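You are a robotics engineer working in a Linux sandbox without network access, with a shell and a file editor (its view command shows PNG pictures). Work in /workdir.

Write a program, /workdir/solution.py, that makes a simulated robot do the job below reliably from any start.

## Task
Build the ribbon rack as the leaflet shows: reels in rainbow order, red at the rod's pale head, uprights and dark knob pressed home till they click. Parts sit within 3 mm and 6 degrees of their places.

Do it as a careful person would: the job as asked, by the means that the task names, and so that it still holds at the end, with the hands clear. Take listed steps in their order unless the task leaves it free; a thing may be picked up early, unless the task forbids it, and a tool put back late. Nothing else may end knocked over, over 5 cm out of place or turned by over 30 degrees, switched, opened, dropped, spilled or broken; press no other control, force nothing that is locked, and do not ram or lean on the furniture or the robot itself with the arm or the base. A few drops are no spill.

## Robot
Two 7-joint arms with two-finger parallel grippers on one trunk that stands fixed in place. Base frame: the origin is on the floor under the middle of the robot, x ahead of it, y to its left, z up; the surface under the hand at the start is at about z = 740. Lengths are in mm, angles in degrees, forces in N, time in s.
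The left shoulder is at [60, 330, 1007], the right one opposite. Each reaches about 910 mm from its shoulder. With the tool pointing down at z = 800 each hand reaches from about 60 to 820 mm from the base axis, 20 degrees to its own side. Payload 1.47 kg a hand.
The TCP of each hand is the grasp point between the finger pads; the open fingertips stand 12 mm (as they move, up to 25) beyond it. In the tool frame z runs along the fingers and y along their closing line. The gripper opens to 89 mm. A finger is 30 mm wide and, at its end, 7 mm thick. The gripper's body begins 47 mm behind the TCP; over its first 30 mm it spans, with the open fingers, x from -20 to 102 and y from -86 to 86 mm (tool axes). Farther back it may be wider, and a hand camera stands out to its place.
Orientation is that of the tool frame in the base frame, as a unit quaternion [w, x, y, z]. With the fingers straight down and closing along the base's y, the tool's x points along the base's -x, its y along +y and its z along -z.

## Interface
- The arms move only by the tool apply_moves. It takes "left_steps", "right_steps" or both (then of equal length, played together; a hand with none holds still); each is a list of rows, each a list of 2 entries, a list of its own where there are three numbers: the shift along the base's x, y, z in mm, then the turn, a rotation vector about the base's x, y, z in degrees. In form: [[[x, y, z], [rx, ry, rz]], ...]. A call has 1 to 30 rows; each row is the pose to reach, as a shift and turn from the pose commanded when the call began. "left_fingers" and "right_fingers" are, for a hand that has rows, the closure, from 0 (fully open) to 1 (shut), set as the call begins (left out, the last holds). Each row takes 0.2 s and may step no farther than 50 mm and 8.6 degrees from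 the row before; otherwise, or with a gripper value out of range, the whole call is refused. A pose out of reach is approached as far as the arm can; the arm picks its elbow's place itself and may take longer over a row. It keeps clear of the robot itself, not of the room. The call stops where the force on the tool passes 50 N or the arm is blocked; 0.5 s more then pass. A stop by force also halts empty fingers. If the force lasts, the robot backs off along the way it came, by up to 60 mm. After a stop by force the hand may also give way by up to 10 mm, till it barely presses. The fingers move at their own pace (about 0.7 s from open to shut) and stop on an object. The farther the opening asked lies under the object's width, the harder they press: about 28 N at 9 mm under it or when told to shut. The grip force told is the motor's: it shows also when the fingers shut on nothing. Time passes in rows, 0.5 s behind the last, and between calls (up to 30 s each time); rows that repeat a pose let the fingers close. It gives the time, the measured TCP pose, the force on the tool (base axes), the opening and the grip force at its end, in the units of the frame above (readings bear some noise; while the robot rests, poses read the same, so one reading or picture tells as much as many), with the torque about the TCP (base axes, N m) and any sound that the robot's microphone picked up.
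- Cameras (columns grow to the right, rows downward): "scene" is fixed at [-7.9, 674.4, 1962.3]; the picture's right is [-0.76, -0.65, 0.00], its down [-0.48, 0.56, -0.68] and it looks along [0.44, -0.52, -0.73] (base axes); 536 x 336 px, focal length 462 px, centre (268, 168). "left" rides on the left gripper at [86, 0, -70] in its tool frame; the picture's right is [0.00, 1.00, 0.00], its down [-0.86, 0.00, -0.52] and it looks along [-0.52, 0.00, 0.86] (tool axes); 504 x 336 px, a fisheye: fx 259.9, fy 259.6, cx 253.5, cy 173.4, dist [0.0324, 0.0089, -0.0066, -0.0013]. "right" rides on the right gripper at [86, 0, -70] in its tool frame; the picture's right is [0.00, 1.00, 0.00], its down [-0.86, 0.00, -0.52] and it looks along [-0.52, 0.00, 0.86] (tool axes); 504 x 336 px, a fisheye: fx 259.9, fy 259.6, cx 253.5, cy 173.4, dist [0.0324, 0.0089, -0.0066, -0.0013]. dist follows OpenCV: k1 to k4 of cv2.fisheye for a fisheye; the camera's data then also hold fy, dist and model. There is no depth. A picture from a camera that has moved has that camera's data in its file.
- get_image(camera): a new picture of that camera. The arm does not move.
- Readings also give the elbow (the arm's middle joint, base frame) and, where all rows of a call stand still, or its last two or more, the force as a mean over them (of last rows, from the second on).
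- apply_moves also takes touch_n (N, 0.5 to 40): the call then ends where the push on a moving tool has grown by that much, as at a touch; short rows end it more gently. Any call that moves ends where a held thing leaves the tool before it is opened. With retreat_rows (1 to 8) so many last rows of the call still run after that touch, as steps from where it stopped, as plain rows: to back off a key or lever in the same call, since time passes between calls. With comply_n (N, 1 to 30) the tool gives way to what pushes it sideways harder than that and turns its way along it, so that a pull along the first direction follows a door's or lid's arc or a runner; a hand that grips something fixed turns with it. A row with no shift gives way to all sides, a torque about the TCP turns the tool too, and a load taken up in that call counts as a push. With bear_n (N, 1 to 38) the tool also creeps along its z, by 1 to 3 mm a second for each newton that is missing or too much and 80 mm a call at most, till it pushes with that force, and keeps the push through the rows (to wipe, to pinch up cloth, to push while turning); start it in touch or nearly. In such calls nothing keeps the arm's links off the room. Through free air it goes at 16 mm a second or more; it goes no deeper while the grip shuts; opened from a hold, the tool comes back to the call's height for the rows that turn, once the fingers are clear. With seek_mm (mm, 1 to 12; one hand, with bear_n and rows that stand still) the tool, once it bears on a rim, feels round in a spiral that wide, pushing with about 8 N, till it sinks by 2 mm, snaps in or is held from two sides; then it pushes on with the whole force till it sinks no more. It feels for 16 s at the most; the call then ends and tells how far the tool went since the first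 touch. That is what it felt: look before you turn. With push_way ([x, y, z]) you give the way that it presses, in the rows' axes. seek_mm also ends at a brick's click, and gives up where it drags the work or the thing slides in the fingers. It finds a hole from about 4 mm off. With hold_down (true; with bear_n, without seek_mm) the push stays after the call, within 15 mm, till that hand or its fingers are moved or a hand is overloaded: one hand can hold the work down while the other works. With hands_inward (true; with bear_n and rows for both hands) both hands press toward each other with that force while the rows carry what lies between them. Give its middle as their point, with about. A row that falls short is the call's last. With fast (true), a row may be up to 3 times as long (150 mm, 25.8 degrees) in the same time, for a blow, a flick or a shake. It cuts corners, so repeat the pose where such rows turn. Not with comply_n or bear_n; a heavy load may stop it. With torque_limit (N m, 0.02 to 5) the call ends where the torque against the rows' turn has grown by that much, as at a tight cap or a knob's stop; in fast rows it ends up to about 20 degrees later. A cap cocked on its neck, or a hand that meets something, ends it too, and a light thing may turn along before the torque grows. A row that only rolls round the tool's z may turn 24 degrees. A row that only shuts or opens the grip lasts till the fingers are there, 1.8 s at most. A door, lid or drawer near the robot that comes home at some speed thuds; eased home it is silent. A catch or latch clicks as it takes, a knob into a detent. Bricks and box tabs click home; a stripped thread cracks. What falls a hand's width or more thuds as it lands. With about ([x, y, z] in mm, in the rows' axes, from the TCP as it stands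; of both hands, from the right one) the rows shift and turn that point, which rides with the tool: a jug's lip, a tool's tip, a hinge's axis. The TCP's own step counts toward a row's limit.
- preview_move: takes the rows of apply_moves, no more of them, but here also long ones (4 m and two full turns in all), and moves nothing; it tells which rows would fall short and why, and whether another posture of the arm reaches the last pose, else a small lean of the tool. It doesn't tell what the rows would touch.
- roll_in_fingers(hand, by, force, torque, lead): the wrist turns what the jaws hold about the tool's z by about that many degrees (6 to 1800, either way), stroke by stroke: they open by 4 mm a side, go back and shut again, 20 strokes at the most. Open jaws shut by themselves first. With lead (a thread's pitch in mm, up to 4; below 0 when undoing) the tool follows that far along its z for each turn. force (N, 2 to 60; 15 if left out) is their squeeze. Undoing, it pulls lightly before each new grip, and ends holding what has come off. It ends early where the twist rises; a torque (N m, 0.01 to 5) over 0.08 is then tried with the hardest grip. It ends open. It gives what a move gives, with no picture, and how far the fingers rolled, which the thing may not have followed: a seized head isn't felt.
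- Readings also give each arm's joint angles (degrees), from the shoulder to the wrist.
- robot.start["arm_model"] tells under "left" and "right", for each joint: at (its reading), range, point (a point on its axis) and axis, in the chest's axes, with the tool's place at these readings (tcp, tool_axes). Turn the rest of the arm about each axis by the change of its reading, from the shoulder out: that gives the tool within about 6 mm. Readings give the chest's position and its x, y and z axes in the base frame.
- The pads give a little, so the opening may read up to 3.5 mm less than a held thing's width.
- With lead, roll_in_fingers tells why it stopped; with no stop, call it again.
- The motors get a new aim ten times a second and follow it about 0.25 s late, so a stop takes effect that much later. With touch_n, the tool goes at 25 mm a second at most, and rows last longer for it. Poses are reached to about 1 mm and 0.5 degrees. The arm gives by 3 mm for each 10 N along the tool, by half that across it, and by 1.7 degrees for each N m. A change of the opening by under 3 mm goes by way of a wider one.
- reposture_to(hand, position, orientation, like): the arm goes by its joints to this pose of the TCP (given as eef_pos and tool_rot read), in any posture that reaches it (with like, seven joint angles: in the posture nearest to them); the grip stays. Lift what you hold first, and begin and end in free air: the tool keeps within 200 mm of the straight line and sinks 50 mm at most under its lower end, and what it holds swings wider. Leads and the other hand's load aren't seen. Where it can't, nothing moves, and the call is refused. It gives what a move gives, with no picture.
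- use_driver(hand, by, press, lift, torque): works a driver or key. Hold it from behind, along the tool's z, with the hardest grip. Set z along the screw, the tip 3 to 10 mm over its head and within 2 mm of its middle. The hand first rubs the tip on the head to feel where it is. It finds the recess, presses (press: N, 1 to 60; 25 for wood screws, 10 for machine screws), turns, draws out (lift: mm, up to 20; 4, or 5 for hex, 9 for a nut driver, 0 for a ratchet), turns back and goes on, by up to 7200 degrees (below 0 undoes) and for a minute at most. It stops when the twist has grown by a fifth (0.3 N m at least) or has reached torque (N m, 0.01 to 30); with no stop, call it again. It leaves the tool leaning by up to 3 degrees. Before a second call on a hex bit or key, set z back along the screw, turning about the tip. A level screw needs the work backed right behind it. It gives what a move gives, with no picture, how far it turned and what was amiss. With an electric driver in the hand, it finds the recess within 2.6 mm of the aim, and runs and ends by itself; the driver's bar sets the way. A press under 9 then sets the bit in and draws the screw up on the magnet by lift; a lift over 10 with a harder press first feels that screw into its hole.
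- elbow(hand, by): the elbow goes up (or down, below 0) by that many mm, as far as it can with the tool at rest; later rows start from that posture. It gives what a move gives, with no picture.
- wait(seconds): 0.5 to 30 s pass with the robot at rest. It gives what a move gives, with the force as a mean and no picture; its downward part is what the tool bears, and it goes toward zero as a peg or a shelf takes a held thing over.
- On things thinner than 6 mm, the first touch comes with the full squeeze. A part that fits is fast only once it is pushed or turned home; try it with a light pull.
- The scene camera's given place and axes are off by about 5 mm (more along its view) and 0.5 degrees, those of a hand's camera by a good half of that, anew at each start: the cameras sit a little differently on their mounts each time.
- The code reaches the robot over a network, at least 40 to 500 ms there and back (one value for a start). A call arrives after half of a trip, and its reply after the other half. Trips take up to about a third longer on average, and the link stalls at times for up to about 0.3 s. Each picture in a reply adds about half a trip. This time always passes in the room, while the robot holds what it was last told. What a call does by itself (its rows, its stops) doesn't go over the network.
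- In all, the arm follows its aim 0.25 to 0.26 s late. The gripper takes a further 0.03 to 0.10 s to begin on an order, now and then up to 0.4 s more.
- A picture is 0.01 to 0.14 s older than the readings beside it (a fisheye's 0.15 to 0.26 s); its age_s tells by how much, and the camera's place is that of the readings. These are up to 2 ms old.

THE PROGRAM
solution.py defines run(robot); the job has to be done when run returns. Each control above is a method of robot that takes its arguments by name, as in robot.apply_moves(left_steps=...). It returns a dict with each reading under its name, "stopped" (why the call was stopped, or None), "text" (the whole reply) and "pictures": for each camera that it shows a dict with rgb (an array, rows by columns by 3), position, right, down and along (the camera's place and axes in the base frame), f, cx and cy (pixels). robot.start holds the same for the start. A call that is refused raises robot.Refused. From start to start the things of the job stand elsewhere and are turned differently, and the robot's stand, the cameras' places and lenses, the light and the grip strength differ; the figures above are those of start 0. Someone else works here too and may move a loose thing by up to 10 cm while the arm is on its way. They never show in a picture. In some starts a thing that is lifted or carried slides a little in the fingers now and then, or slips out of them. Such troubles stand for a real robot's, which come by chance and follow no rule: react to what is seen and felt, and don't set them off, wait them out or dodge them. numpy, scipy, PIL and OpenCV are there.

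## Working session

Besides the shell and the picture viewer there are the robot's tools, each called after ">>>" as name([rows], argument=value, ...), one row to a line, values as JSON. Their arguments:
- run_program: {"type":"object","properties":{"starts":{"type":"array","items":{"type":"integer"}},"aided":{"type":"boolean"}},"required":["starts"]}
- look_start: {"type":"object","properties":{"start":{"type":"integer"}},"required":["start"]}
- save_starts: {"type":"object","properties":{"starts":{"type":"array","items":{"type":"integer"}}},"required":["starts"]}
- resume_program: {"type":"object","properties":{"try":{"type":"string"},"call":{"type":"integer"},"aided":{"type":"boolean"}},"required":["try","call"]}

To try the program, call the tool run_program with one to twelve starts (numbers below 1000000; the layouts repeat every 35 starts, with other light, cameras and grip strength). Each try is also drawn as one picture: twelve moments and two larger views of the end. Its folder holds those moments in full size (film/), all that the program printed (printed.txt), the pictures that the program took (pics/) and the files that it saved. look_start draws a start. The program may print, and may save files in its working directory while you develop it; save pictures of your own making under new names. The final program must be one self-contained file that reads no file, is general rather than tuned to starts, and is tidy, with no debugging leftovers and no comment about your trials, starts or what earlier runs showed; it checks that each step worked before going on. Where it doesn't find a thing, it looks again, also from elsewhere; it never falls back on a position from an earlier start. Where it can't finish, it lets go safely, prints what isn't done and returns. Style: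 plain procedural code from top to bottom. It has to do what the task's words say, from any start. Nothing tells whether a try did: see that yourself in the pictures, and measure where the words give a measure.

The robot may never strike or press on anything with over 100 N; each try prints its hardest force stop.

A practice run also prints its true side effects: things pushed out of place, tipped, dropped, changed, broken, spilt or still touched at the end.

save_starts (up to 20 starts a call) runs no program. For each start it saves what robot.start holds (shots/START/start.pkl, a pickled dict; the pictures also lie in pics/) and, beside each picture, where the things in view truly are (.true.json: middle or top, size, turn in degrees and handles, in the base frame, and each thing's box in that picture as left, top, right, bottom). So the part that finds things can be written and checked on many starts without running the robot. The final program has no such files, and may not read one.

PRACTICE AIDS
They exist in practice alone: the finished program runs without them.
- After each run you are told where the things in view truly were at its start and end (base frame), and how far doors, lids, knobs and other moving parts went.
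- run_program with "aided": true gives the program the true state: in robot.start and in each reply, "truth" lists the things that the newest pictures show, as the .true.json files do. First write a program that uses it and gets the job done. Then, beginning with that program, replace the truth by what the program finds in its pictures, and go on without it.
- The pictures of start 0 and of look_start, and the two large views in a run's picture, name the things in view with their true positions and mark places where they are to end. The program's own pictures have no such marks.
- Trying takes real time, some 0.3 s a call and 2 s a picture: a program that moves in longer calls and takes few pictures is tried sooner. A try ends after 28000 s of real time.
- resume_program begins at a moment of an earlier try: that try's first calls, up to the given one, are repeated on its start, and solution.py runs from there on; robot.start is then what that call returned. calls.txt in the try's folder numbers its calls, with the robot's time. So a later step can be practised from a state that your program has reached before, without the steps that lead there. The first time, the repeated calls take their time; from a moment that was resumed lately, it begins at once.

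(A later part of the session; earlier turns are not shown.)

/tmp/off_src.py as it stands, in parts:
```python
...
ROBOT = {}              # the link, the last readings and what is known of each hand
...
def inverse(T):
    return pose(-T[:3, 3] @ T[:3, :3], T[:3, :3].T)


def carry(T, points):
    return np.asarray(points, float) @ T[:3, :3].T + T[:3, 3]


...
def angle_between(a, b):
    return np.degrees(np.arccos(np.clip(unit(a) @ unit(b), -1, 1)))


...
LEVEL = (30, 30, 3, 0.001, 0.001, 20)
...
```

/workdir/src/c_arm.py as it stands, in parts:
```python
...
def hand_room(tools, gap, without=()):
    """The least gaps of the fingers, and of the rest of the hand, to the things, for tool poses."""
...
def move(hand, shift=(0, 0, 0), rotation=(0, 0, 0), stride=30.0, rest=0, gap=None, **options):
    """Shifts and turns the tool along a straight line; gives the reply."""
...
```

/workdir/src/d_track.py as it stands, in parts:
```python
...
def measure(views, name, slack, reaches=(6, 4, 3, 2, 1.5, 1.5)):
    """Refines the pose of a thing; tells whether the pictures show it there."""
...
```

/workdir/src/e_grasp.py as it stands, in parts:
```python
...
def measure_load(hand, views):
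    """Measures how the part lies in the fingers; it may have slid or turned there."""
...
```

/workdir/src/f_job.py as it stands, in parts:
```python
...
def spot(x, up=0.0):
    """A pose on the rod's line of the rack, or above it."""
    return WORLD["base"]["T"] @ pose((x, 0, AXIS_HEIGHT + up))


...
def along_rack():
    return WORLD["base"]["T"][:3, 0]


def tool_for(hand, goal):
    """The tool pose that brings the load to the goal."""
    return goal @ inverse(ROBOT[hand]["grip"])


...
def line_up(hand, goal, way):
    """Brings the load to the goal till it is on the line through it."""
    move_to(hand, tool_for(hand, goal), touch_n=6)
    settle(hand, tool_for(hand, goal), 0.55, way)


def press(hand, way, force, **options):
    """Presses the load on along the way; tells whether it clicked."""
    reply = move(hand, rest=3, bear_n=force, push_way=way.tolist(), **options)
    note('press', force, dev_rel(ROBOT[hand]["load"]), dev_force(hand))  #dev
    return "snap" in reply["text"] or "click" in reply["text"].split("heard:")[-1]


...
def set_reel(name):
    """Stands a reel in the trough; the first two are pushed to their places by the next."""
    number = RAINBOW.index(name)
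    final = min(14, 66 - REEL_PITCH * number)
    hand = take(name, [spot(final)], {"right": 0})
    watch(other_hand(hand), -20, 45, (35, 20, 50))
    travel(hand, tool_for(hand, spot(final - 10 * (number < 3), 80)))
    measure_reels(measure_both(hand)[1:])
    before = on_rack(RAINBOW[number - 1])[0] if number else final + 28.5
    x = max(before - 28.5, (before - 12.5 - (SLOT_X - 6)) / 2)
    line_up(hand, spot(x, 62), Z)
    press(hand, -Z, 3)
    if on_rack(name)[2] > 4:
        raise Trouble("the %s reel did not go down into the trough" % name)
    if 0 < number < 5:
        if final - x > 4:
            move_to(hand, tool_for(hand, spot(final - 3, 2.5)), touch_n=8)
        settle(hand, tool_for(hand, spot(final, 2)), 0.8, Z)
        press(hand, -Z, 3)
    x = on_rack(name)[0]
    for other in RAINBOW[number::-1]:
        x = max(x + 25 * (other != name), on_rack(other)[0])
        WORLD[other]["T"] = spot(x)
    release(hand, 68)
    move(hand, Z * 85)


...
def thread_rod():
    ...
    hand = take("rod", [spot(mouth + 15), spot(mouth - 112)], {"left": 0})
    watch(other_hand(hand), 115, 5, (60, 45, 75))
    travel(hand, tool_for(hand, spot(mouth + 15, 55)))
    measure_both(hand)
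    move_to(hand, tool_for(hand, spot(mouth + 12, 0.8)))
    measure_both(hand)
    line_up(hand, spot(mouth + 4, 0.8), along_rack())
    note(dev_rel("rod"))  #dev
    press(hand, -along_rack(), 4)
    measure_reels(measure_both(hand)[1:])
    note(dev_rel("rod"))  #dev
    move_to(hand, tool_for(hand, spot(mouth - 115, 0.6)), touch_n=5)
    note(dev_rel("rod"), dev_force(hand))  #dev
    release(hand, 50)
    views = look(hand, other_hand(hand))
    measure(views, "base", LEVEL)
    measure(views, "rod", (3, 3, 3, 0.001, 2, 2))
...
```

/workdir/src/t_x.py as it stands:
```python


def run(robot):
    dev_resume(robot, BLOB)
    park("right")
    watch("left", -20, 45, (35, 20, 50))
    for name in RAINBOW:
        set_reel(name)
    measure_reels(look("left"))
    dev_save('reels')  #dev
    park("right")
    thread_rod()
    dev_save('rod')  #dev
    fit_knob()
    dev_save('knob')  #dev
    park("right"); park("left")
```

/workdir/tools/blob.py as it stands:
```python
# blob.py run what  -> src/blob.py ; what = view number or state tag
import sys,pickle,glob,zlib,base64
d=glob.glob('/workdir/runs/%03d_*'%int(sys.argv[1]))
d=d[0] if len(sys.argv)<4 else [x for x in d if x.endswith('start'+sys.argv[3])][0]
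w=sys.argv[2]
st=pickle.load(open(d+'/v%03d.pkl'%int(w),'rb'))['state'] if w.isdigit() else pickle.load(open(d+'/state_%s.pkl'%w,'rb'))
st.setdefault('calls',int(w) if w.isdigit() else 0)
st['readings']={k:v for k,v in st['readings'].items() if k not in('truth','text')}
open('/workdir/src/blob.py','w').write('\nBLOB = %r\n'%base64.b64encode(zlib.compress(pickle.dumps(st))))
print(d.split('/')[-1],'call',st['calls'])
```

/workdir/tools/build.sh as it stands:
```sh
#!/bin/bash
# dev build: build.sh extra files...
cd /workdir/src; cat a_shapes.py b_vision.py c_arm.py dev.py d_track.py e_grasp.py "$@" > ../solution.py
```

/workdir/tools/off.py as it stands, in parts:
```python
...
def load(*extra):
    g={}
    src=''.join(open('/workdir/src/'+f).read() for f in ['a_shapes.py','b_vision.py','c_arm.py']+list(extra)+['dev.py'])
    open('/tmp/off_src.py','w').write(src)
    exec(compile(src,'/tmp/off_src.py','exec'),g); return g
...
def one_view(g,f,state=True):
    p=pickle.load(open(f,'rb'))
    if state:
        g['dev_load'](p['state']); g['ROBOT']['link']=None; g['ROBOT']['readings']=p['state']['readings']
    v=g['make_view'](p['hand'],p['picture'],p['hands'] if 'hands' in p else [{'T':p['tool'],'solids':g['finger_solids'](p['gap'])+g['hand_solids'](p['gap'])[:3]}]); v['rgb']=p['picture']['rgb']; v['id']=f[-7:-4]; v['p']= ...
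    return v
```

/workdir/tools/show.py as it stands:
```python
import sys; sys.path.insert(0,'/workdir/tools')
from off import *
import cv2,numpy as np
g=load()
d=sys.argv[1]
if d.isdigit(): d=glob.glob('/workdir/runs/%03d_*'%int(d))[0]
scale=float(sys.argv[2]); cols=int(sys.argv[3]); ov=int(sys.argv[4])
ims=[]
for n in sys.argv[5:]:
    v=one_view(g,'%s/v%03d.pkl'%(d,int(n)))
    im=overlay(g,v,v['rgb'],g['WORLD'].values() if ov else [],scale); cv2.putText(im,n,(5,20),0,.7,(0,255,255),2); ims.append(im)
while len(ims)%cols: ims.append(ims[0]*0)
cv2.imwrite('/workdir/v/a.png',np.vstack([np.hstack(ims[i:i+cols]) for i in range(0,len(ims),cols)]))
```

```bash
cd /workdir; head -62 runs/011*/log.txt; cat runs/012*/printed.txt; ls runs/012*/film runs/012*/pics
```

```text
[59] plan upright 1 ['6.8 left', '5.8 left', '3.4 left']
[63] measure upright 1 q 0.79 by [-0.87 -0.43 -0.11] [-0.01 -0.02  0.01]
[65] at grasp F[-0.7  0.2 -0.2] T[0.01 0.01 0.01] gap 28.3 [ 0.2  -1.03 -1.7 ]
[66] closed F[0.3 0.6 0.2] T[-0.01 -0.02  0.  ] gap 11.9 [-2.32  0.   10.24]
[67] lifted F[ 0.1  0.6 -0.3] T[-0.03  0.02  0.07] gap 11.9
[73] measure base q 0.82 by [-0.01 -0.02 -0.73] [-0.    0.    0.11]
[73] load upright 1 q 0.77 1 by [ 1.4  -0.4   0.74] [0.96 0.73 0.08]
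[76] upright 1 [-84.93  -0.51  78.05] rot[ 0. -0.  0.]
[77]    <77 apply_moves the left tool went since the first touch: [0.4, -0.7, -0.9] | heard: snap | stopped in row 4 (left hand): it sank and bears again, or is held from two sides; the commanded pose is now the measured one || 
[77] press 16 upright 1 [-85.36  -0.96  60.93] rot[ 0.3 -1.1  0.1] F[-0.2  0.3  1.1] T[ 0.03 -0.01 -0.03] gap 11.9
[82] measure base q 0.81 by [ 0.04 -0.13  0.05] [-0.    0.   -0.04]
[82] measure upright 1 q 0.77 by [ 0.09 -0.11  1.1 ] [0.39 0.11 0.33]
[82] True upright 1 [-85.11  -0.09  60.1 ] rot[ 0.1 -0.4  0.3]
[82] == saved uprights
[85] plan red ['2.5 right']
[89] measure red q 0.92 by [-0.54  0.17  0.15] [ 0.  0. -0.]
[91] at grasp F[-0.4 -0.2  0.2] T[ 0.03 -0.01  0.  ] gap 71.7 [ 0.12  0.08 -1.39]
[92] closed F[0.  0.1 0. ] T[ 0.03 -0.04  0.02] gap 55.3 [-5.63  0.   15.22]
[93] lifted F[-0.8 -0.8 -0.6] T[ 0.02 -0.01 -0.01] gap 55.3
[98] measure base q 0.81 by [-0.13 -0.05  0.18] [-0.    0.   -0.02]
[98] load red q 0.90 1 by [-0.05  0.5   2.93] [-3.44 -0.02 -0.45]
[100] red [ 8.02  0.18 58.94] rot[-0.  -0.1 -0.2] F[0.8 0.3 1.2] T[ 0.02 -0.01  0.  ] gap 54.7
[102] plan orange ['5.3 right']
[107] measure orange q 0.92 by [-0.23  0.09  0.21] [-0.  0. -0.]
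[109] at grasp F[-0.2 -0.6  0. ] T[-0.04  0.04  0.03] gap 72.3 [-0.1   1.3  -0.36]
[110] closed F[0.  0.5 0.2] T[0.03 0.01 0.  ] gap 55.7 [-5.92  0.   16.54]
[111] lifted F[ 0.5  0.1 -0.2] T[ 0.   -0.01 -0.04] gap 55.7
[116] measure base q 0.81 by [ 0.09  0.1  -0.06] [-0.    0.   -0.05]
[116] load orange q 0.90 1 by [-0.16 -0.65  1.43] [-0.34 -0.   -0.34]
[116] measure red q 0.82 by [ 0.   -0.95  0.  ] [-0.13 -0.   -0.06]
[116] red [ 7.07 -0.   59.  ] rot[-0.   0.1 -0.1]
[118]    <118 apply_moves stopped in row 2 (right hand): the force on the tool changed by as much as was asked; the commanded pose now lies on the row's line, as far along as the tool got || 
[118] orange [-26.05  -1.28  59.77] rot[ 0.1 -0.  -0. ] F[ 0.3 -0.1  0.5] T[ 0.01 -0.02  0.01] gap 54.9
[119] orange [ 7.34 -0.03 61.44] rot[ 0.1  0.1 -0.1] F[ 0.2  0.1 -0.1] T[-0.02  0.01 -0.02] gap 54.9
[121] plan yellow ['6.5 right']
[126] measure yellow q 0.93 by [ 0.1  -0.41  0.  ] [-0.  0.  0.]
[128] at grasp F[1.2 0.3 0.7] T[ 0.03  0.   -0.01] gap 71.9 [0.76 0.84 0.54]
[129] closed F[-1.   0.7  0.5] T[ 0.01  0.   -0.02] gap 55.7 [-7.9   0.   15.56]
[130] lifted F[0.4 0.6 0.2] T[0.01 0.01 0.  ] gap 55.7
[135] measure base q 0.79 by [-0.06  0.03  0.32] [-0.    0.    0.04]
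[135] load yellow q 0.88 1 by [ 0.12 -0.16 -1.11] [ 0.23  0.   -0.66]
[135] measure red q 0.79 by [ 0.    0.23 -0.  ] [-0.24 -0.   -0.05]
[135] red [32.57 -0.   59.  ] rot[-0.   0.2 -0.1]
[135] measure orange q 0.81 by [ 0.    0.36 -0.  ] [ 0.04  0.   -0.03]
[135] orange [ 7.7 -0.  59. ] rot[-0. -0. -0.]
[137]    <137 apply_moves stopped in row 1 (right hand): the force on the tool changed by as much as was asked; the commanded pose now lies on the row's line, as far along as the tool got || 
[137] yellow [-16.77  -1.37 113.7 ] rot[-0.1 -0.   0.2] F[ 0.2 -0.4  0.9] T[ 0.02  0.01 -0.03] gap 55.7
[138]    <138 apply_moves stopped in row 1 (right hand): the force on the tool changed by as much as was asked; the commanded pose now lies on the row's line, as far along as the tool got || 
[138] yellow [-15.85  -1.47 114.04] rot[-0.1 -0.2  0.2] F[ 0.1 -0.6  0.7] T[0.04 0.02 0.  ] gap 55.7
[140] plan green ['10.3 right']
[144] measure green q 0.91 by [ 0.88  0.31 -0.41] [-0. -0. -0.]
[146] at grasp F[-0.1 -0.6 -0.3] T[ 0.01 -0.01  0.  ] gap 71.6 [0.77 1.57 0.32]
[147] closed F[-0.6  0.7  0. ] T[-0.03  0.   -0.02] gap 56.2 [-7.14  0.   15.9 ]
[148] lifted F[-0.7 -0.5 -0.5] T[0.04 0.   0.01] gap 56.2
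[153] measure base q 0.82 by [ 0.07 -0.05 -0.38] [-0.    0.   -0.08]
[153] load green q 0.88 1 by [ 0.09 -1.98 -1.31] [0.69 0.01 0.71]
[153] measure red q 0.79 by [-0.   -1.17 -0.01] [-0.23  0.   -0.06]
[153] red [32.98  0.   58.99] rot[-0.   0.2 -0.1]
[153] measure orange q 0.77 by [ 0.   -0.74  0.  ] [-0.    0.    0.04]
[153] orange [ 8.41 -0.   59.  ] rot[0. 0. 0.]
[153] measure yellow q 0.00 by [-0.   -1.71 -0.  ] [0.03 0.   0.02]
[153] yellow [-15.85  -0.    59.  ] rot[0. 0. 0.]
Traceback (most recent call last):
  File "solution.py", line 1397, in run
    set_reel(name)
    ~~~~~~~~^^^^^^
  File "solution.py", line 1305, in set_reel
    raise Trouble("the %s reel did not go down into the trough" % name)
<run_path>.Trouble: the red reel did not go down into the trough
runs/012_start8/film:
00_111s.png
01_117s.png
02_124s.png
03_124s.png
04_131s.png
05_138s.png
06_145s.png
07_157s.png
08_166s.png
09_166s.png
10_176s.png
11_176s.png

runs/012_start8/pics:
103_right.json
103_right.png
113_right.json
113_right.png
122_right.json
122_right.png
123_left.json
123_left.png
```

View /workdir/runs/012_start8/film.png

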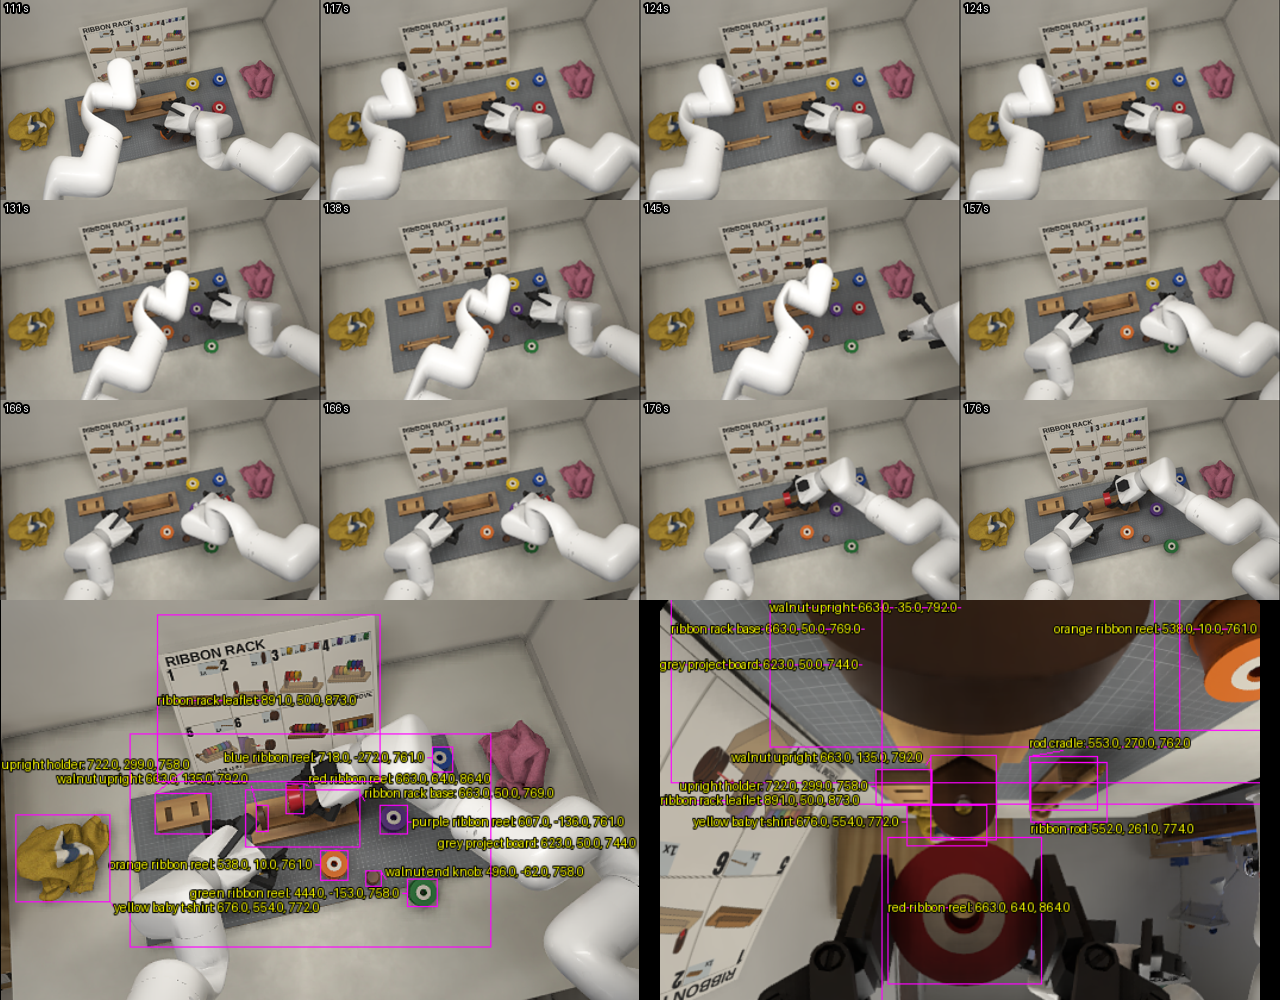

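```bash
cd /workdir; cat > /tmp/a.py <<'E'
import sys; sys.path.insert(0,'/workdir/tools')
from off import *
import numpy as np
g=load('d_track.py','e_grasp.py','f_job.py'); globals().update({k:v for k,v in g.items() if k not in('load',)})
vs=[one_view(g,'/workdir/runs/012_start8/v%03d.pkl'%n) for n in (98,99)]
g['note']=print
measure(vs,'base',LEVEL); measure_load('right',vs)
print(ROBOT['right']['grip'])
for up in (62,58,55.5,50,40,20,0):
    T=tool_for('right',spot(14,up))
    L=inverse(spot(0))@T
    print(up,hand_room([T],55,['red']), L[:3,3], 'tilt',angle_between(T[:3,2],-Z), 'cam',carry(L,(86,0,-70)))
E
python3 /tmp/a.py; python3 tools/show.py 12 2 2 1 98 99
```

```text
measure base q 0.79 by [-0.21 -0.05  0.34] [-0.    0.   -0.08]
load red q 0.88 1 by [-0.09 -0.06  1.23] [-8.24 -0.01 -0.43]
[[-0.66 -0.   -0.75 -8.07]
 [-0.01  1.    0.    0.1 ]
 [ 0.75  0.01 -0.66 14.4 ]
 [ 0.    0.    0.    1.  ]]
62 [array([30.]), array([27.5])] [-2.12 -0.24 65.51] tilt 48.462035415586456 cam [-111.54   -1.15   47.55]
58 [array([30.]), array([25.41])] [-2.12 -0.24 61.51] tilt 48.462035415586456 cam [-111.54   -1.15   43.55]
55.5 [array([30.]), array([24.26])] [-2.12 -0.24 59.01] tilt 48.462035415586456 cam [-111.54   -1.15   41.05]
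50 [array([30.]), array([22.5])] [-2.12 -0.24 53.51] tilt 48.462035415586456 cam [-111.54   -1.15   35.55]
40 [array([30.]), array([20.7])] [-2.12 -0.24 43.51] tilt 48.462035415586456 cam [-111.54   -1.15   25.55]
20 [array([22.83]), array([18.05])] [-2.12 -0.24 23.51] tilt 48.462035415586456 cam [-111.54   -1.15    5.55]
0 [array([5.35]), array([8.64])] [-2.12 -0.24  3.51] tilt 48.462035415586456 cam [-111.54   -1.15  -14.45]
```

View /workdir/v/a.png

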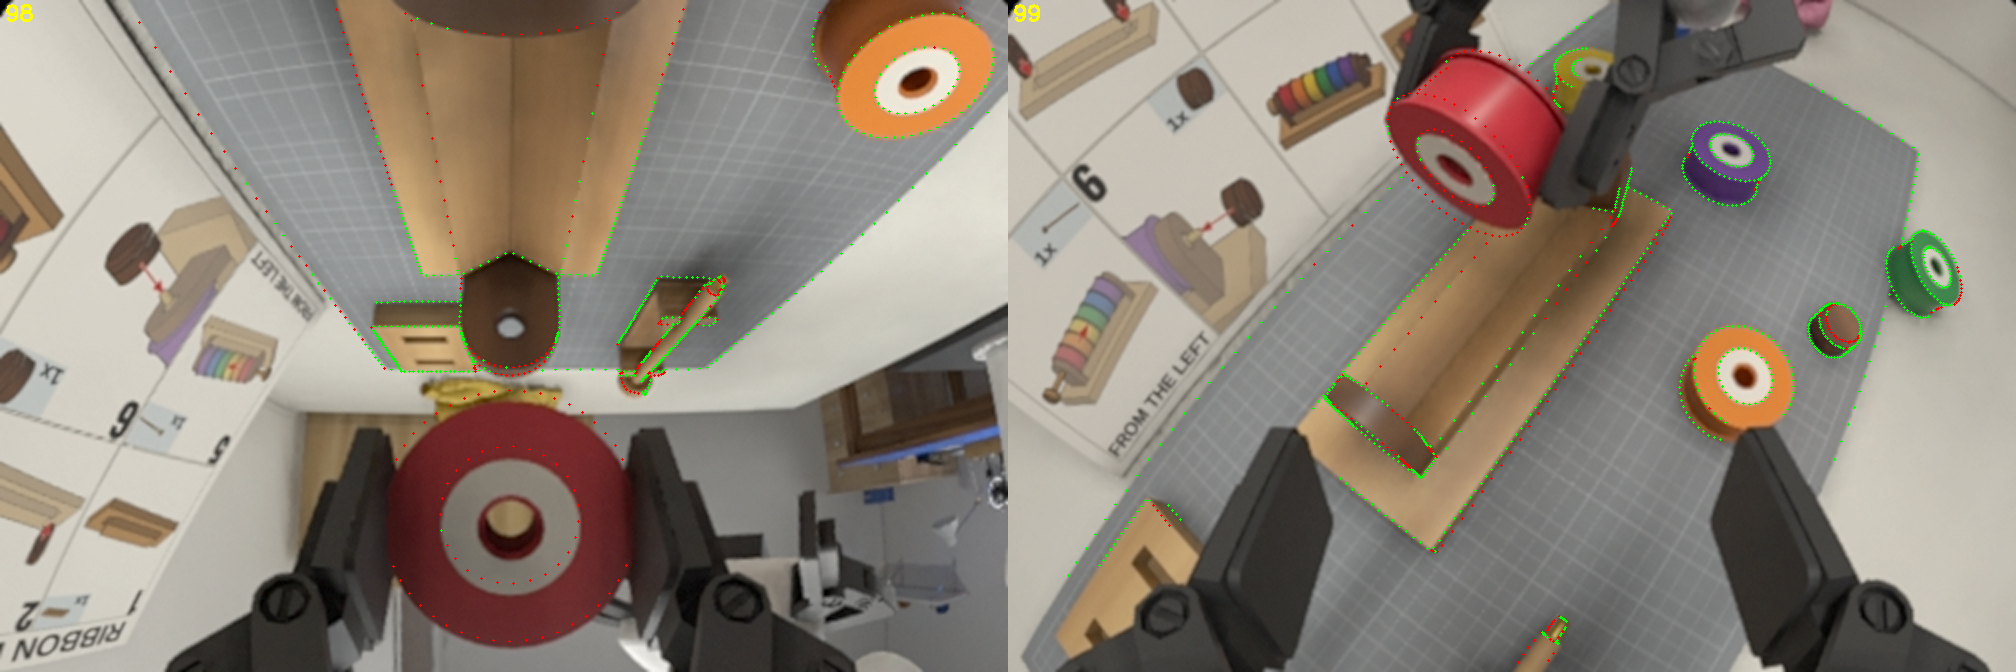

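```bash
cd /workdir; sed -i 's/press(hand, -Z, 3)/press(hand, -Z, 8)/; s/press(hand, -along_rack(), 4)/press(hand, -along_rack(), 6)/' src/f_job.py; python3 tools/blob.py 11 uprights; tools/build.sh f_job.py blob.py t_x.py
```

```text
011_start8 call 82
```

>>> resume_program(try="011_start8", call=82, aided=true)

```text
start 8: the program crashed; ended at 176 s after 20 calls; force stops 0; side effects: rr red is still touched; picture: runs/013_start8/film.png
truly, at the start (base frame, mm): ribbon rack base middle [663.0, 50.0, 769.0], turned -90.0 degrees; ribbon rod middle [552.0, 261.0, 774.0], turned 0.0 degrees; red ribbon reel middle [592.0, -231.0, 761.0], turned -50.0 degrees; orange ribbon reel middle [538.0, 10.0, 761.0], turned -90.0 degrees; yellow ribbon reel middle [723.0, -150.0, 761.0], turned -90.0 degrees; green ribbon reel middle [444.0, -153.0, 758.0], turned -148.0 degrees; blue ribbon reel middle [718.0, -272.0, 761.0], turned 27.0 degrees; purple ribbon reel middle [607.0, -136.0, 761.0], turned 118.0 degrees; walnut upright middle [723.0, 328.0, 790.0], turned -90.0 degrees; walnut upright middle [723.0, 272.0, 790.0], turned -90.0 degrees; walnut end knob middle [496.0, -62.0, 758.0], turned -173.0 degrees; yellow baby t-shirt middle [676.0, 554.0, 772.0]
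truly, at the end (base frame, mm): ribbon rack base middle [663.0, 50.0, 769.0], turned -90.0 degrees; ribbon rod middle [552.0, 261.0, 774.0], turned 0.0 degrees; red ribbon reel middle [663.0, 64.0, 855.0], turned 1.0 degrees; orange ribbon reel middle [538.0, 10.0, 761.0], turned -90.0 degrees; yellow ribbon reel middle [723.0, -150.0, 761.0], turned -90.0 degrees; green ribbon reel middle [444.0, -153.0, 758.0], turned -148.0 degrees; blue ribbon reel middle [718.0, -272.0, 761.0], turned 27.0 degrees; purple ribbon reel middle [607.0, -136.0, 761.0], turned 118.0 degrees; walnut upright middle [663.0, 135.0, 792.0], turned -90.0 degrees; walnut upright middle [663.0, -35.0, 792.0], turned -90.0 degrees; walnut end knob middle [496.0, -62.0, 758.0], turned -173.0 degrees; grey project board middle [623.0, 50.0, 744.0], turned -90.0 degrees; rod cradle middle [553.0, 270.0, 762.0], turned -90.0 degrees; ribbon rack leaflet middle [891.0, 50.0, 873.0], turned -90.0 degrees; upright holder middle [722.0, 299.0, 758.0], turned -90.0 degrees; yellow baby t-shirt middle [676.0, 554.0, 772.0]
Traceback (most recent call last):
  File "solution.py", line 1397, in run
    set_reel(name)
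    ~~~~~~~~^^^^^^
  File "solution.py", line 1305, in set_reel
    raise Trouble("the %s reel did not go down into the trough" % name)
<run_path>.Trouble: the red reel did not go down into the trough
```

```bash
cd /workdir; python3 - <<'E'
import re
p='src/f_job.py'; s=open(p).read()
s=s.replace('''def press(hand, way, force, **options):
    """Presses the load on along the way; tells whether it clicked."""
    reply = move(hand, rest=3, bear_n=force''','''def press(hand, way, force, far=0.0, **options):
    """Presses the load on along the way, across a gap of about that far; tells whether it clicked."""
    reply = move(hand, rest=min(29, 3 + int(far / 2.8)), bear_n=force''')
s=s.replace('''    line_up(hand, spot(x, 62), Z)
    press(hand, -Z, 8)''','''    line_up(hand, spot(x, 62), Z)
    press(hand, -Z, 8, 62)''')
s=s.replace('press(hand, -along_rack(), 6)','press(hand, -along_rack(), 4, 60)')
open(p,'w').write(s)
E
tools/build.sh f_job.py blob.py t_x.py
```

```text
(no output)
```

>>> resume_program(try="011_start8", call=82, aided=true)

```text
start 8: the program ran to its end; ended at 512 s after 219 calls; force stops 0; side effects: none; picture: runs/014_start8/film.png
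truly, at the start (base frame, mm): ribbon rack base middle [663.0, 50.0, 769.0], turned -90.0 degrees; ribbon rod middle [552.0, 261.0, 774.0], turned 0.0 degrees; red ribbon reel middle [592.0, -231.0, 761.0], turned -50.0 degrees; orange ribbon reel middle [538.0, 10.0, 761.0], turned -90.0 degrees; yellow ribbon reel middle [723.0, -150.0, 761.0], turned -90.0 degrees; green ribbon reel middle [444.0, -153.0, 758.0], turned -148.0 degrees; blue ribbon reel middle [718.0, -272.0, 761.0], turned 27.0 degrees; purple ribbon reel middle [607.0, -136.0, 761.0], turned 118.0 degrees; walnut upright middle [723.0, 328.0, 790.0], turned -90.0 degrees; walnut upright middle [723.0, 272.0, 790.0], turned -90.0 degrees; walnut end knob middle [496.0, -62.0, 758.0], turned -173.0 degrees; yellow baby t-shirt middle [676.0, 554.0, 772.0]
truly, at the end (base frame, mm): ribbon rack base middle [665.0, 55.0, 769.0], turned -90.0 degrees; ribbon rod middle [665.0, 59.0, 808.0], turned 0.0 degrees; red ribbon reel middle [666.0, 116.0, 808.0], turned 0.0 degrees; orange ribbon reel middle [665.0, 91.0, 808.0], turned 180.0 degrees; yellow ribbon reel middle [665.0, 66.0, 808.0], turned 180.0 degrees; green ribbon reel middle [665.0, 41.0, 808.0], turned 0.0 degrees; blue ribbon reel middle [665.0, 16.0, 808.0], turned 0.0 degrees; purple ribbon reel middle [665.0, -10.0, 808.0], turned 180.0 degrees; walnut upright middle [665.0, 140.0, 792.0], turned -90.0 degrees; walnut upright middle [665.0, -30.0, 792.0], turned -90.0 degrees; walnut end knob middle [665.0, -46.0, 808.0], turned 0.0 degrees; rod cradle middle [553.0, 270.0, 762.0], turned -90.0 degrees; pink baby t-shirt middle [677.0, -447.0, 773.0]; upright holder middle [722.0, 299.0, 758.0], turned -90.0 degrees; grey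 project board middle [623.0, 50.0, 744.0], turned -90.0 degrees
```

```bash
cd /workdir; cut -c1-230 runs/014*/log.txt | grep -v "at grasp\|closed\|lifted\|plan " | awk '/== saved reels/{f=1} f||/press|stopped|load/' 
```

```text
[100] load red q 0.85 1 by [ 0.04 -0.6   0.89] [-0.02 -0.   -0.21]
[102] press 8 red [14.96 -0.37 59.1 ] rot[-0.4 -0.1  0. ] F[-3.1 -0.8  7.1] T[-0.01  0.    0.02] gap 54.8
[119] load orange q 0.85 1 by [-0.19  0.04  0.8 ] [ 0.14  0.   -0.37]
[122] press 8 orange [-13.27  -0.45  58.65] rot[-0.4 -0.4 -0.2] F[-1.9 -0.4  7.6] T[ 0.05 -0.01  0.  ] gap 55.8
[127] press 8 orange [14.58 -0.26 58.64] rot[0.3 0.  0. ] F[-1.7 -1.7  7.5] T[ 0.1  -0.02 -0.03] gap 55.8
[144] load yellow q 0.86 1 by [ 0.21 -0.63 -0.79] [ 0.36 -0.   -0.5 ]
[147] press 8 yellow [-12.98  -0.59  58.35] rot[-0.5 -0.4 -0.1] F[-3.6 -1.3  7.3] T[0.05 0.05 0.  ] gap 55.8
[153] press 8 yellow [13.06 -0.59 58.63] rot[0.2 0.  0.2] F[-1.2 -2.   7.1] T[ 0.12 -0.01  0.03] gap 55.8
[168] load green q 0.84 1 by [-0.02 -1.2  -1.16] [ 1.1   0.   -0.78]
[170] press 8 green [-13.87  -0.27  58.53] rot[-0.1 -0.2  0.3] F[-3.4 -1.3  7.4] T[0.   0.02 0.02] gap 55.3
[173] press 8 green [-12.36  -0.46  58.53] rot[-0.1 -0.2  0.3] F[-3.6 -1.8  7.2] T[0.06 0.06 0.06] gap 55.3
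[190] load blue q 0.88 1 by [-0.16 -0.32  0.83] [ 0.38 -0.   -0.9 ]
[194] press 8 blue [-40.85  -0.14  58.06] rot[-0.2 -0.3 -0.1] F[-1.7  0.   7. ] T[ 0.12 -0.04  0.  ] gap 55.6
[197] press 8 blue [-38.54  -0.3   58.09] rot[-0.2 -0.3 -0.2] F[-2.  -1.8  8.5] T[ 0.11 -0.01 -0.03] gap 55.6
[214] load purple q 0.88 1 by [-0.17 -0.85 -1.43] [ 0.86 -0.   -1.29]
[218] press 8 purple [-64.5   -0.64  59.04] rot[ 0.  -0.3  0.1] F[-4.  -1.7  6.8] T[0.08 0.1  0.03] gap 56.1
[222] == saved reels
[227] measure rod q 0.71 by [-1.39  0.31 -1.86] [ 0.02 -0.   -0.01]
[238] measure base q 0.82 by [ 0.71 -0.18  0.23] [-0.    0.    0.53]
[238] load rod q 0.74 1 by [ 0.43 -2.6   2.15] [-0.2  -0.    0.23]
[242] measure base q 0.85 by [ 0.04  0.03 -0.19] [-0.  -0.  -0.1]
[242] load rod q 0.75 1 by [ 0.21  0.3  -1.48] [-0.42 -0.    0.03]
[245] rod [288.79  -0.44  59.58] rot[-0.1  0.1  0.1]
[246] press 4 rod [238.91  -0.85  60.55] rot[-0.1  0.  -0.1] F[-0.2  0.  -0.5] T[ 0.07 -0.02 -0.05] gap 10.1
[249] measure base q 0.83 by [-0.06  0.03  0.05] [-0. -0. -0.]
[249] load rod q 0.80 1 by [0.04 0.   0.15] [-0.   -0.   -0.15]
[249] measure red q 0.48 by [ 0.13 -0.99  0.18] [0.   0.   0.03]
[249] red [65.06  0.01 59.  ] rot[-0.   0.  -0.1]
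[249] measure orange q 0.54 by [ 0.   -3.25 -0.07] [ 0.04  0.   -0.01]
[249] orange [38.17 -0.17 59.24] rot[-0. -0. -0.]
[249] measure yellow q 0.63 by [ 0.02 -2.16 -0.05] [0.02 0.   0.04]
[249] yellow [10.82 -0.14 59.17] rot[-0.  -0.  -0.1]
[249] measure green q 0.63 by [-0.02 -1.62 -0.05] [-0.   -0.    0.09]
[249] green [-14.15  -0.07  59.09] rot[-0.  0.  0.]
[249] measure blue q 0.78 by [-0.05 -0.5  -0.13] [0.04 0.   0.04]
[249] blue [-38.92  -0.05  59.  ] rot[-0.  -0.1 -0.1]
[249] measure purple q 0.80 by [-0.05 -2.08 -0.09] [0.04 0.   0.03]
[249] purple [-66.75  -0.    58.99] rot[-0. -0. -0.]
[249] rod [238.96  -0.94  60.59] rot[-0.2  0.1 -0.2]
[250] rod [170.2   -0.21  60.71] rot[-0.1 -0.1 -0.1] F[-0.1  0.8 -1.1] T[ 0.09 -0.01 -0.02] gap 10.1
[254] measure base q 0.89 by [ 0.57 -0.14  0.19] [-0.    0.   -0.38]
[254] measure rod q 0.73 by [ 0.08  1.86 -0.39] [ 0.22 -0.   -0.15]
[254] rod [172.06  -0.29  60.32] rot[-0.1 -0.3 -0.2]
[254] measure red q 0.51 by [ 0.04 -1.11  0.02] [ 0.02 -0.   -0.02]
[254] red [65.06  0.01 59.  ] rot[-0.   0.  -0.1]
[254] measure orange q 0.88 by [-0.02 -4.4  -0.08] [ 0.07 -0.    0.07]
[254] orange [33.76 -0.15 59.16] rot[-0.  -0.1  0. ]
[254] measure yellow q 0.82 by [ 0.   -2.17  0.  ] [ 0.03  0.   -0.  ]
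[254] yellow [ 8.65 -0.14 59.17] rot[-0.  -0.  -0.1]
[254] measure green q 0.79 by [-0.07 -2.68 -0.08] [ 0.02 -0.   -0.02]
[254] green [-16.83  -0.01  59.01] rot[-0. -0. -0.]
[254] measure blue q 0.86 by [-0.   -2.73  0.01] [ 0.06 -0.    0.04]
[254] blue [-41.64  -0.05  59.01] rot[-0.  -0.1 -0. ]
[254] measure purple q 0.81 by [0.01 0.04 0.03] [ 0.    0.   -0.03]
[254] purple [-66.72  -0.01  59.02] rot[-0.  -0.  -0.1]
[257] pushed F[0.1 1.6 0.6] T[ 0.01 -0.01  0.03] gap 0.0 [106.42   2.49  -2.49]
[261] measure base q 0.88 by [ 0.05 -0.24  0.14] [-0.    0.    0.04]
[261] measure rod q 0.60 by [-0.21  0.16  0.22] [ 0.06 -0.02 -0.22]
[261] rod [91.16  0.21 59.72] rot[-0.  -0.1 -0.2]
[261] measure red q 0.46 by [-0.01 -1.43 -0.06] [-0.04  0.    0.01]
[261] red [65.06  0.01 59.  ] rot[-0.   0.  -0.1]
[261] measure orange q 0.88 by [-0.12 -0.45 -0.25] [ 0.06  0.   -0.04]
[261] orange [33.31 -0.03 58.91] rot[ 0.  -0.1 -0. ]
[261] measure yellow q 0.79 by [-0.12 -0.41 -0.2 ] [ 0.01  0.   -0.05]
[261] yellow [ 8.24 -0.01 58.97] rot[-0.  -0.1 -0.1]
[261] measure green q 0.83 by [-0.08 -0.42 -0.2 ] [ 0.02  0.   -0.05]
[261] green [-17.25   0.07  58.81] rot[-0.  -0.  -0.1]
[261] measure blue q 0.87 by [-0.05 -0.35 -0.13] [ 0.02 -0.    0.03]
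[261] blue [-41.99  -0.    58.88] rot[-0.  -0.1 -0. ]
[261] measure purple q 0.80 by [-0.05 -0.2  -0.1 ] [0.01 0.   0.02]
[261] purple [-66.92   0.04  58.93] rot[-0. -0. -0.]
[262] == saved rod
[266] measure knob q 0.71 by [ 0.66  0.51 -0.85] [-0. -0. -0.]
[279] measure base q 0.83 by [-0.13 -0.13 -0.21] [ 0.    0.   -0.23]
[279] load knob q 0.65 21 by [ 0.2  -2.92 -2.03] [ 8.39  0.13 -1.89]
[279] measure red q 0.50 by [-0.08 -1.99 -0.14] [ 0.03 -0.   -0.02]
[279] red [65.06  0.01 59.  ] rot[-0.   0.  -0.1]
[279] measure orange q 0.85 by [-0.02  0.62 -0.05] [-0.02 -0.    0.04]
[279] orange [33.94 -0.   58.86] rot[ 0.  -0.1  0. ]
[279] measure yellow q 0.80 by [-0.03  0.13 -0.04] [-0.   -0.    0.04]
[279] yellow [ 8.36  0.01 58.93] rot[-0.  -0.  -0.1]
[279] measure green q 0.75 by [-0.06  1.25 -0.14] [ 0.38 -0.    0.19]
[279] green [-16.     0.13  58.67] rot[-0.  -0.4  0.1]
[279] measure blue q 0.80 by [ 0.01  0.68 -0.02] [-0.02  0.    0.03]
[279] blue [-41.31  -0.01  58.85] rot[-0.  -0.1  0. ]
[279] measure purple q 0.80 by [-0.04  0.23 -0.04] [-0.04  0.    0.06]
[279] purple [-66.68   0.08  58.88] rot[ 0. -0.  0.]
[287] measure base q 0.89 by [-0.36  0.1  -0.17] [-0.   -0.    0.03]
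[287] load knob q 0.54 21 by [-0.34 -6.95  0.09] [-3.49 -0.08  0.83]
[288] knob [-116.55    0.15   59.86] rot[-0.2  0.2 -0.1]
[289]    <289 apply_moves the right tool went since the first touch: [1.0, 9.2, 1.2] | heard: snap | stopped in row 4 (right hand): it sank and bears again, or is held from two sides; the commanded pose is now the measured one || 
[289] press 14 knob [-102.4    -0.73   60.44] rot[-0.1  4.3  0.6] F[ 0.2 -0.2 -0.5] T[-0.1   0.03  0.05] gap 29.5
[296] measure base q 0.89 by [ 1.2   5.21 -0.08] [-0.   -0.   -0.01]
[296] measure rod q 0.68 by [0.17 1.63 0.45] [-3.27  0.03  0.21]
[296] measure knob q 0.67 by [-0.6  -0.62  0.91] [-0.21  0.02  0.01]
[296] True rod [92.79  0.05 60.17] rot[-0.   3.2 -0. ] knob [-103.02   -0.14   61.35] rot[-0.1  4.5  0.6]
[297] == saved knob
```

View /workdir/runs/014_start8/film.png

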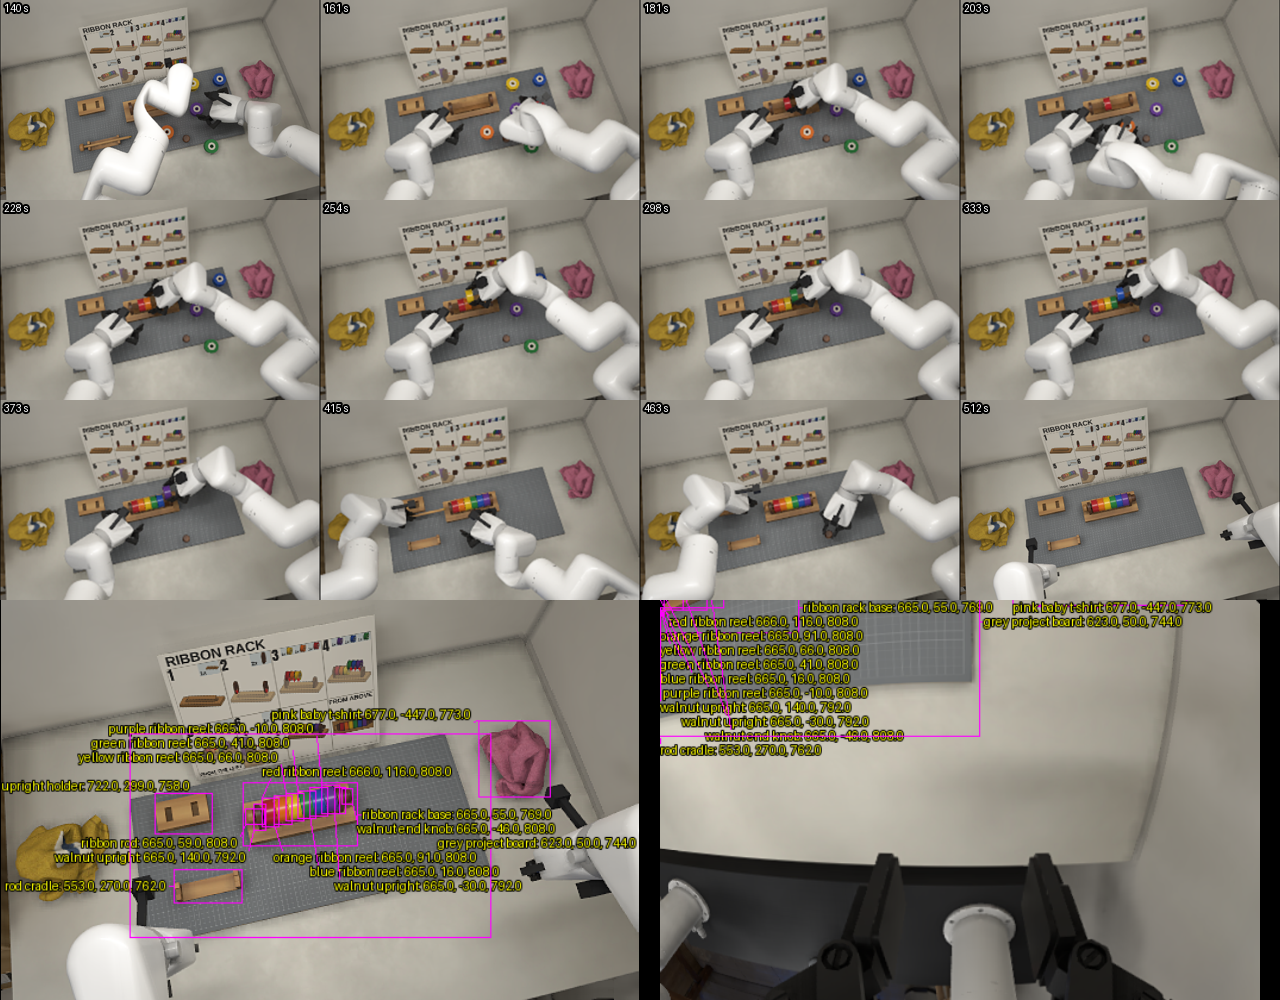

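```bash
cd /workdir; ls start0 start0/pics v pics | head -60; cat runs/014*/log.txt | sed -n '/== saved reels/q;p' | tail -12 | cut -c1-200
```

```text
pics:

start0:
pics

start0/pics:
000_left.json
000_left.png
000_right.json
000_right.png
000_scene.json
000_scene.png

v:
M.pkl
a.png
b.png
c.png
[222] measure red q 0.67 by [-0.01  0.11  0.  ] [-0.02 -0.   -0.09]
[222] red [65.06  0.01 59.  ] rot[-0.   0.  -0.1]
[222] measure orange q 0.65 by [0.17 0.   0.24] [ 0.02 -0.   -0.04]
[222] orange [38.17 -0.17 59.24] rot[-0. -0. -0.]
[222] measure yellow q 0.71 by [0.13 0.01 0.22] [-0.01 -0.   -0.09]
[222] yellow [12.98 -0.13 59.22] rot[-0.   0.  -0.1]
[222] measure green q 0.73 by [0.11 0.07 0.14] [ 0.   -0.   -0.08]
[222] green [-12.54  -0.11  59.14] rot[-0.  -0.  -0.1]
[222] measure blue q 0.63 by [0.09 0.03 0.13] [ 0.02 -0.   -0.11]
[222] blue [-38.41  -0.09  59.13] rot[-0.  -0.  -0.1]
[222] measure purple q 0.61 by [ 0.06 -0.18  0.08] [-0.    0.   -0.05]
[222] purple [-64.68  -0.06  59.08] rot[-0.   0.  -0.1]
```

View /workdir/start0/pics/000_scene.png

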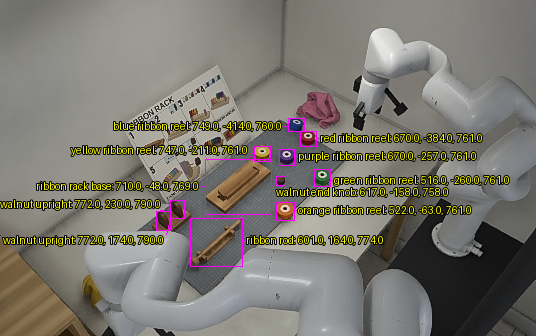

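```bash
cd /workdir; python3 tools/show.py 14 1.6 2 0 278 279 286 287
```

```text
(no output)
```

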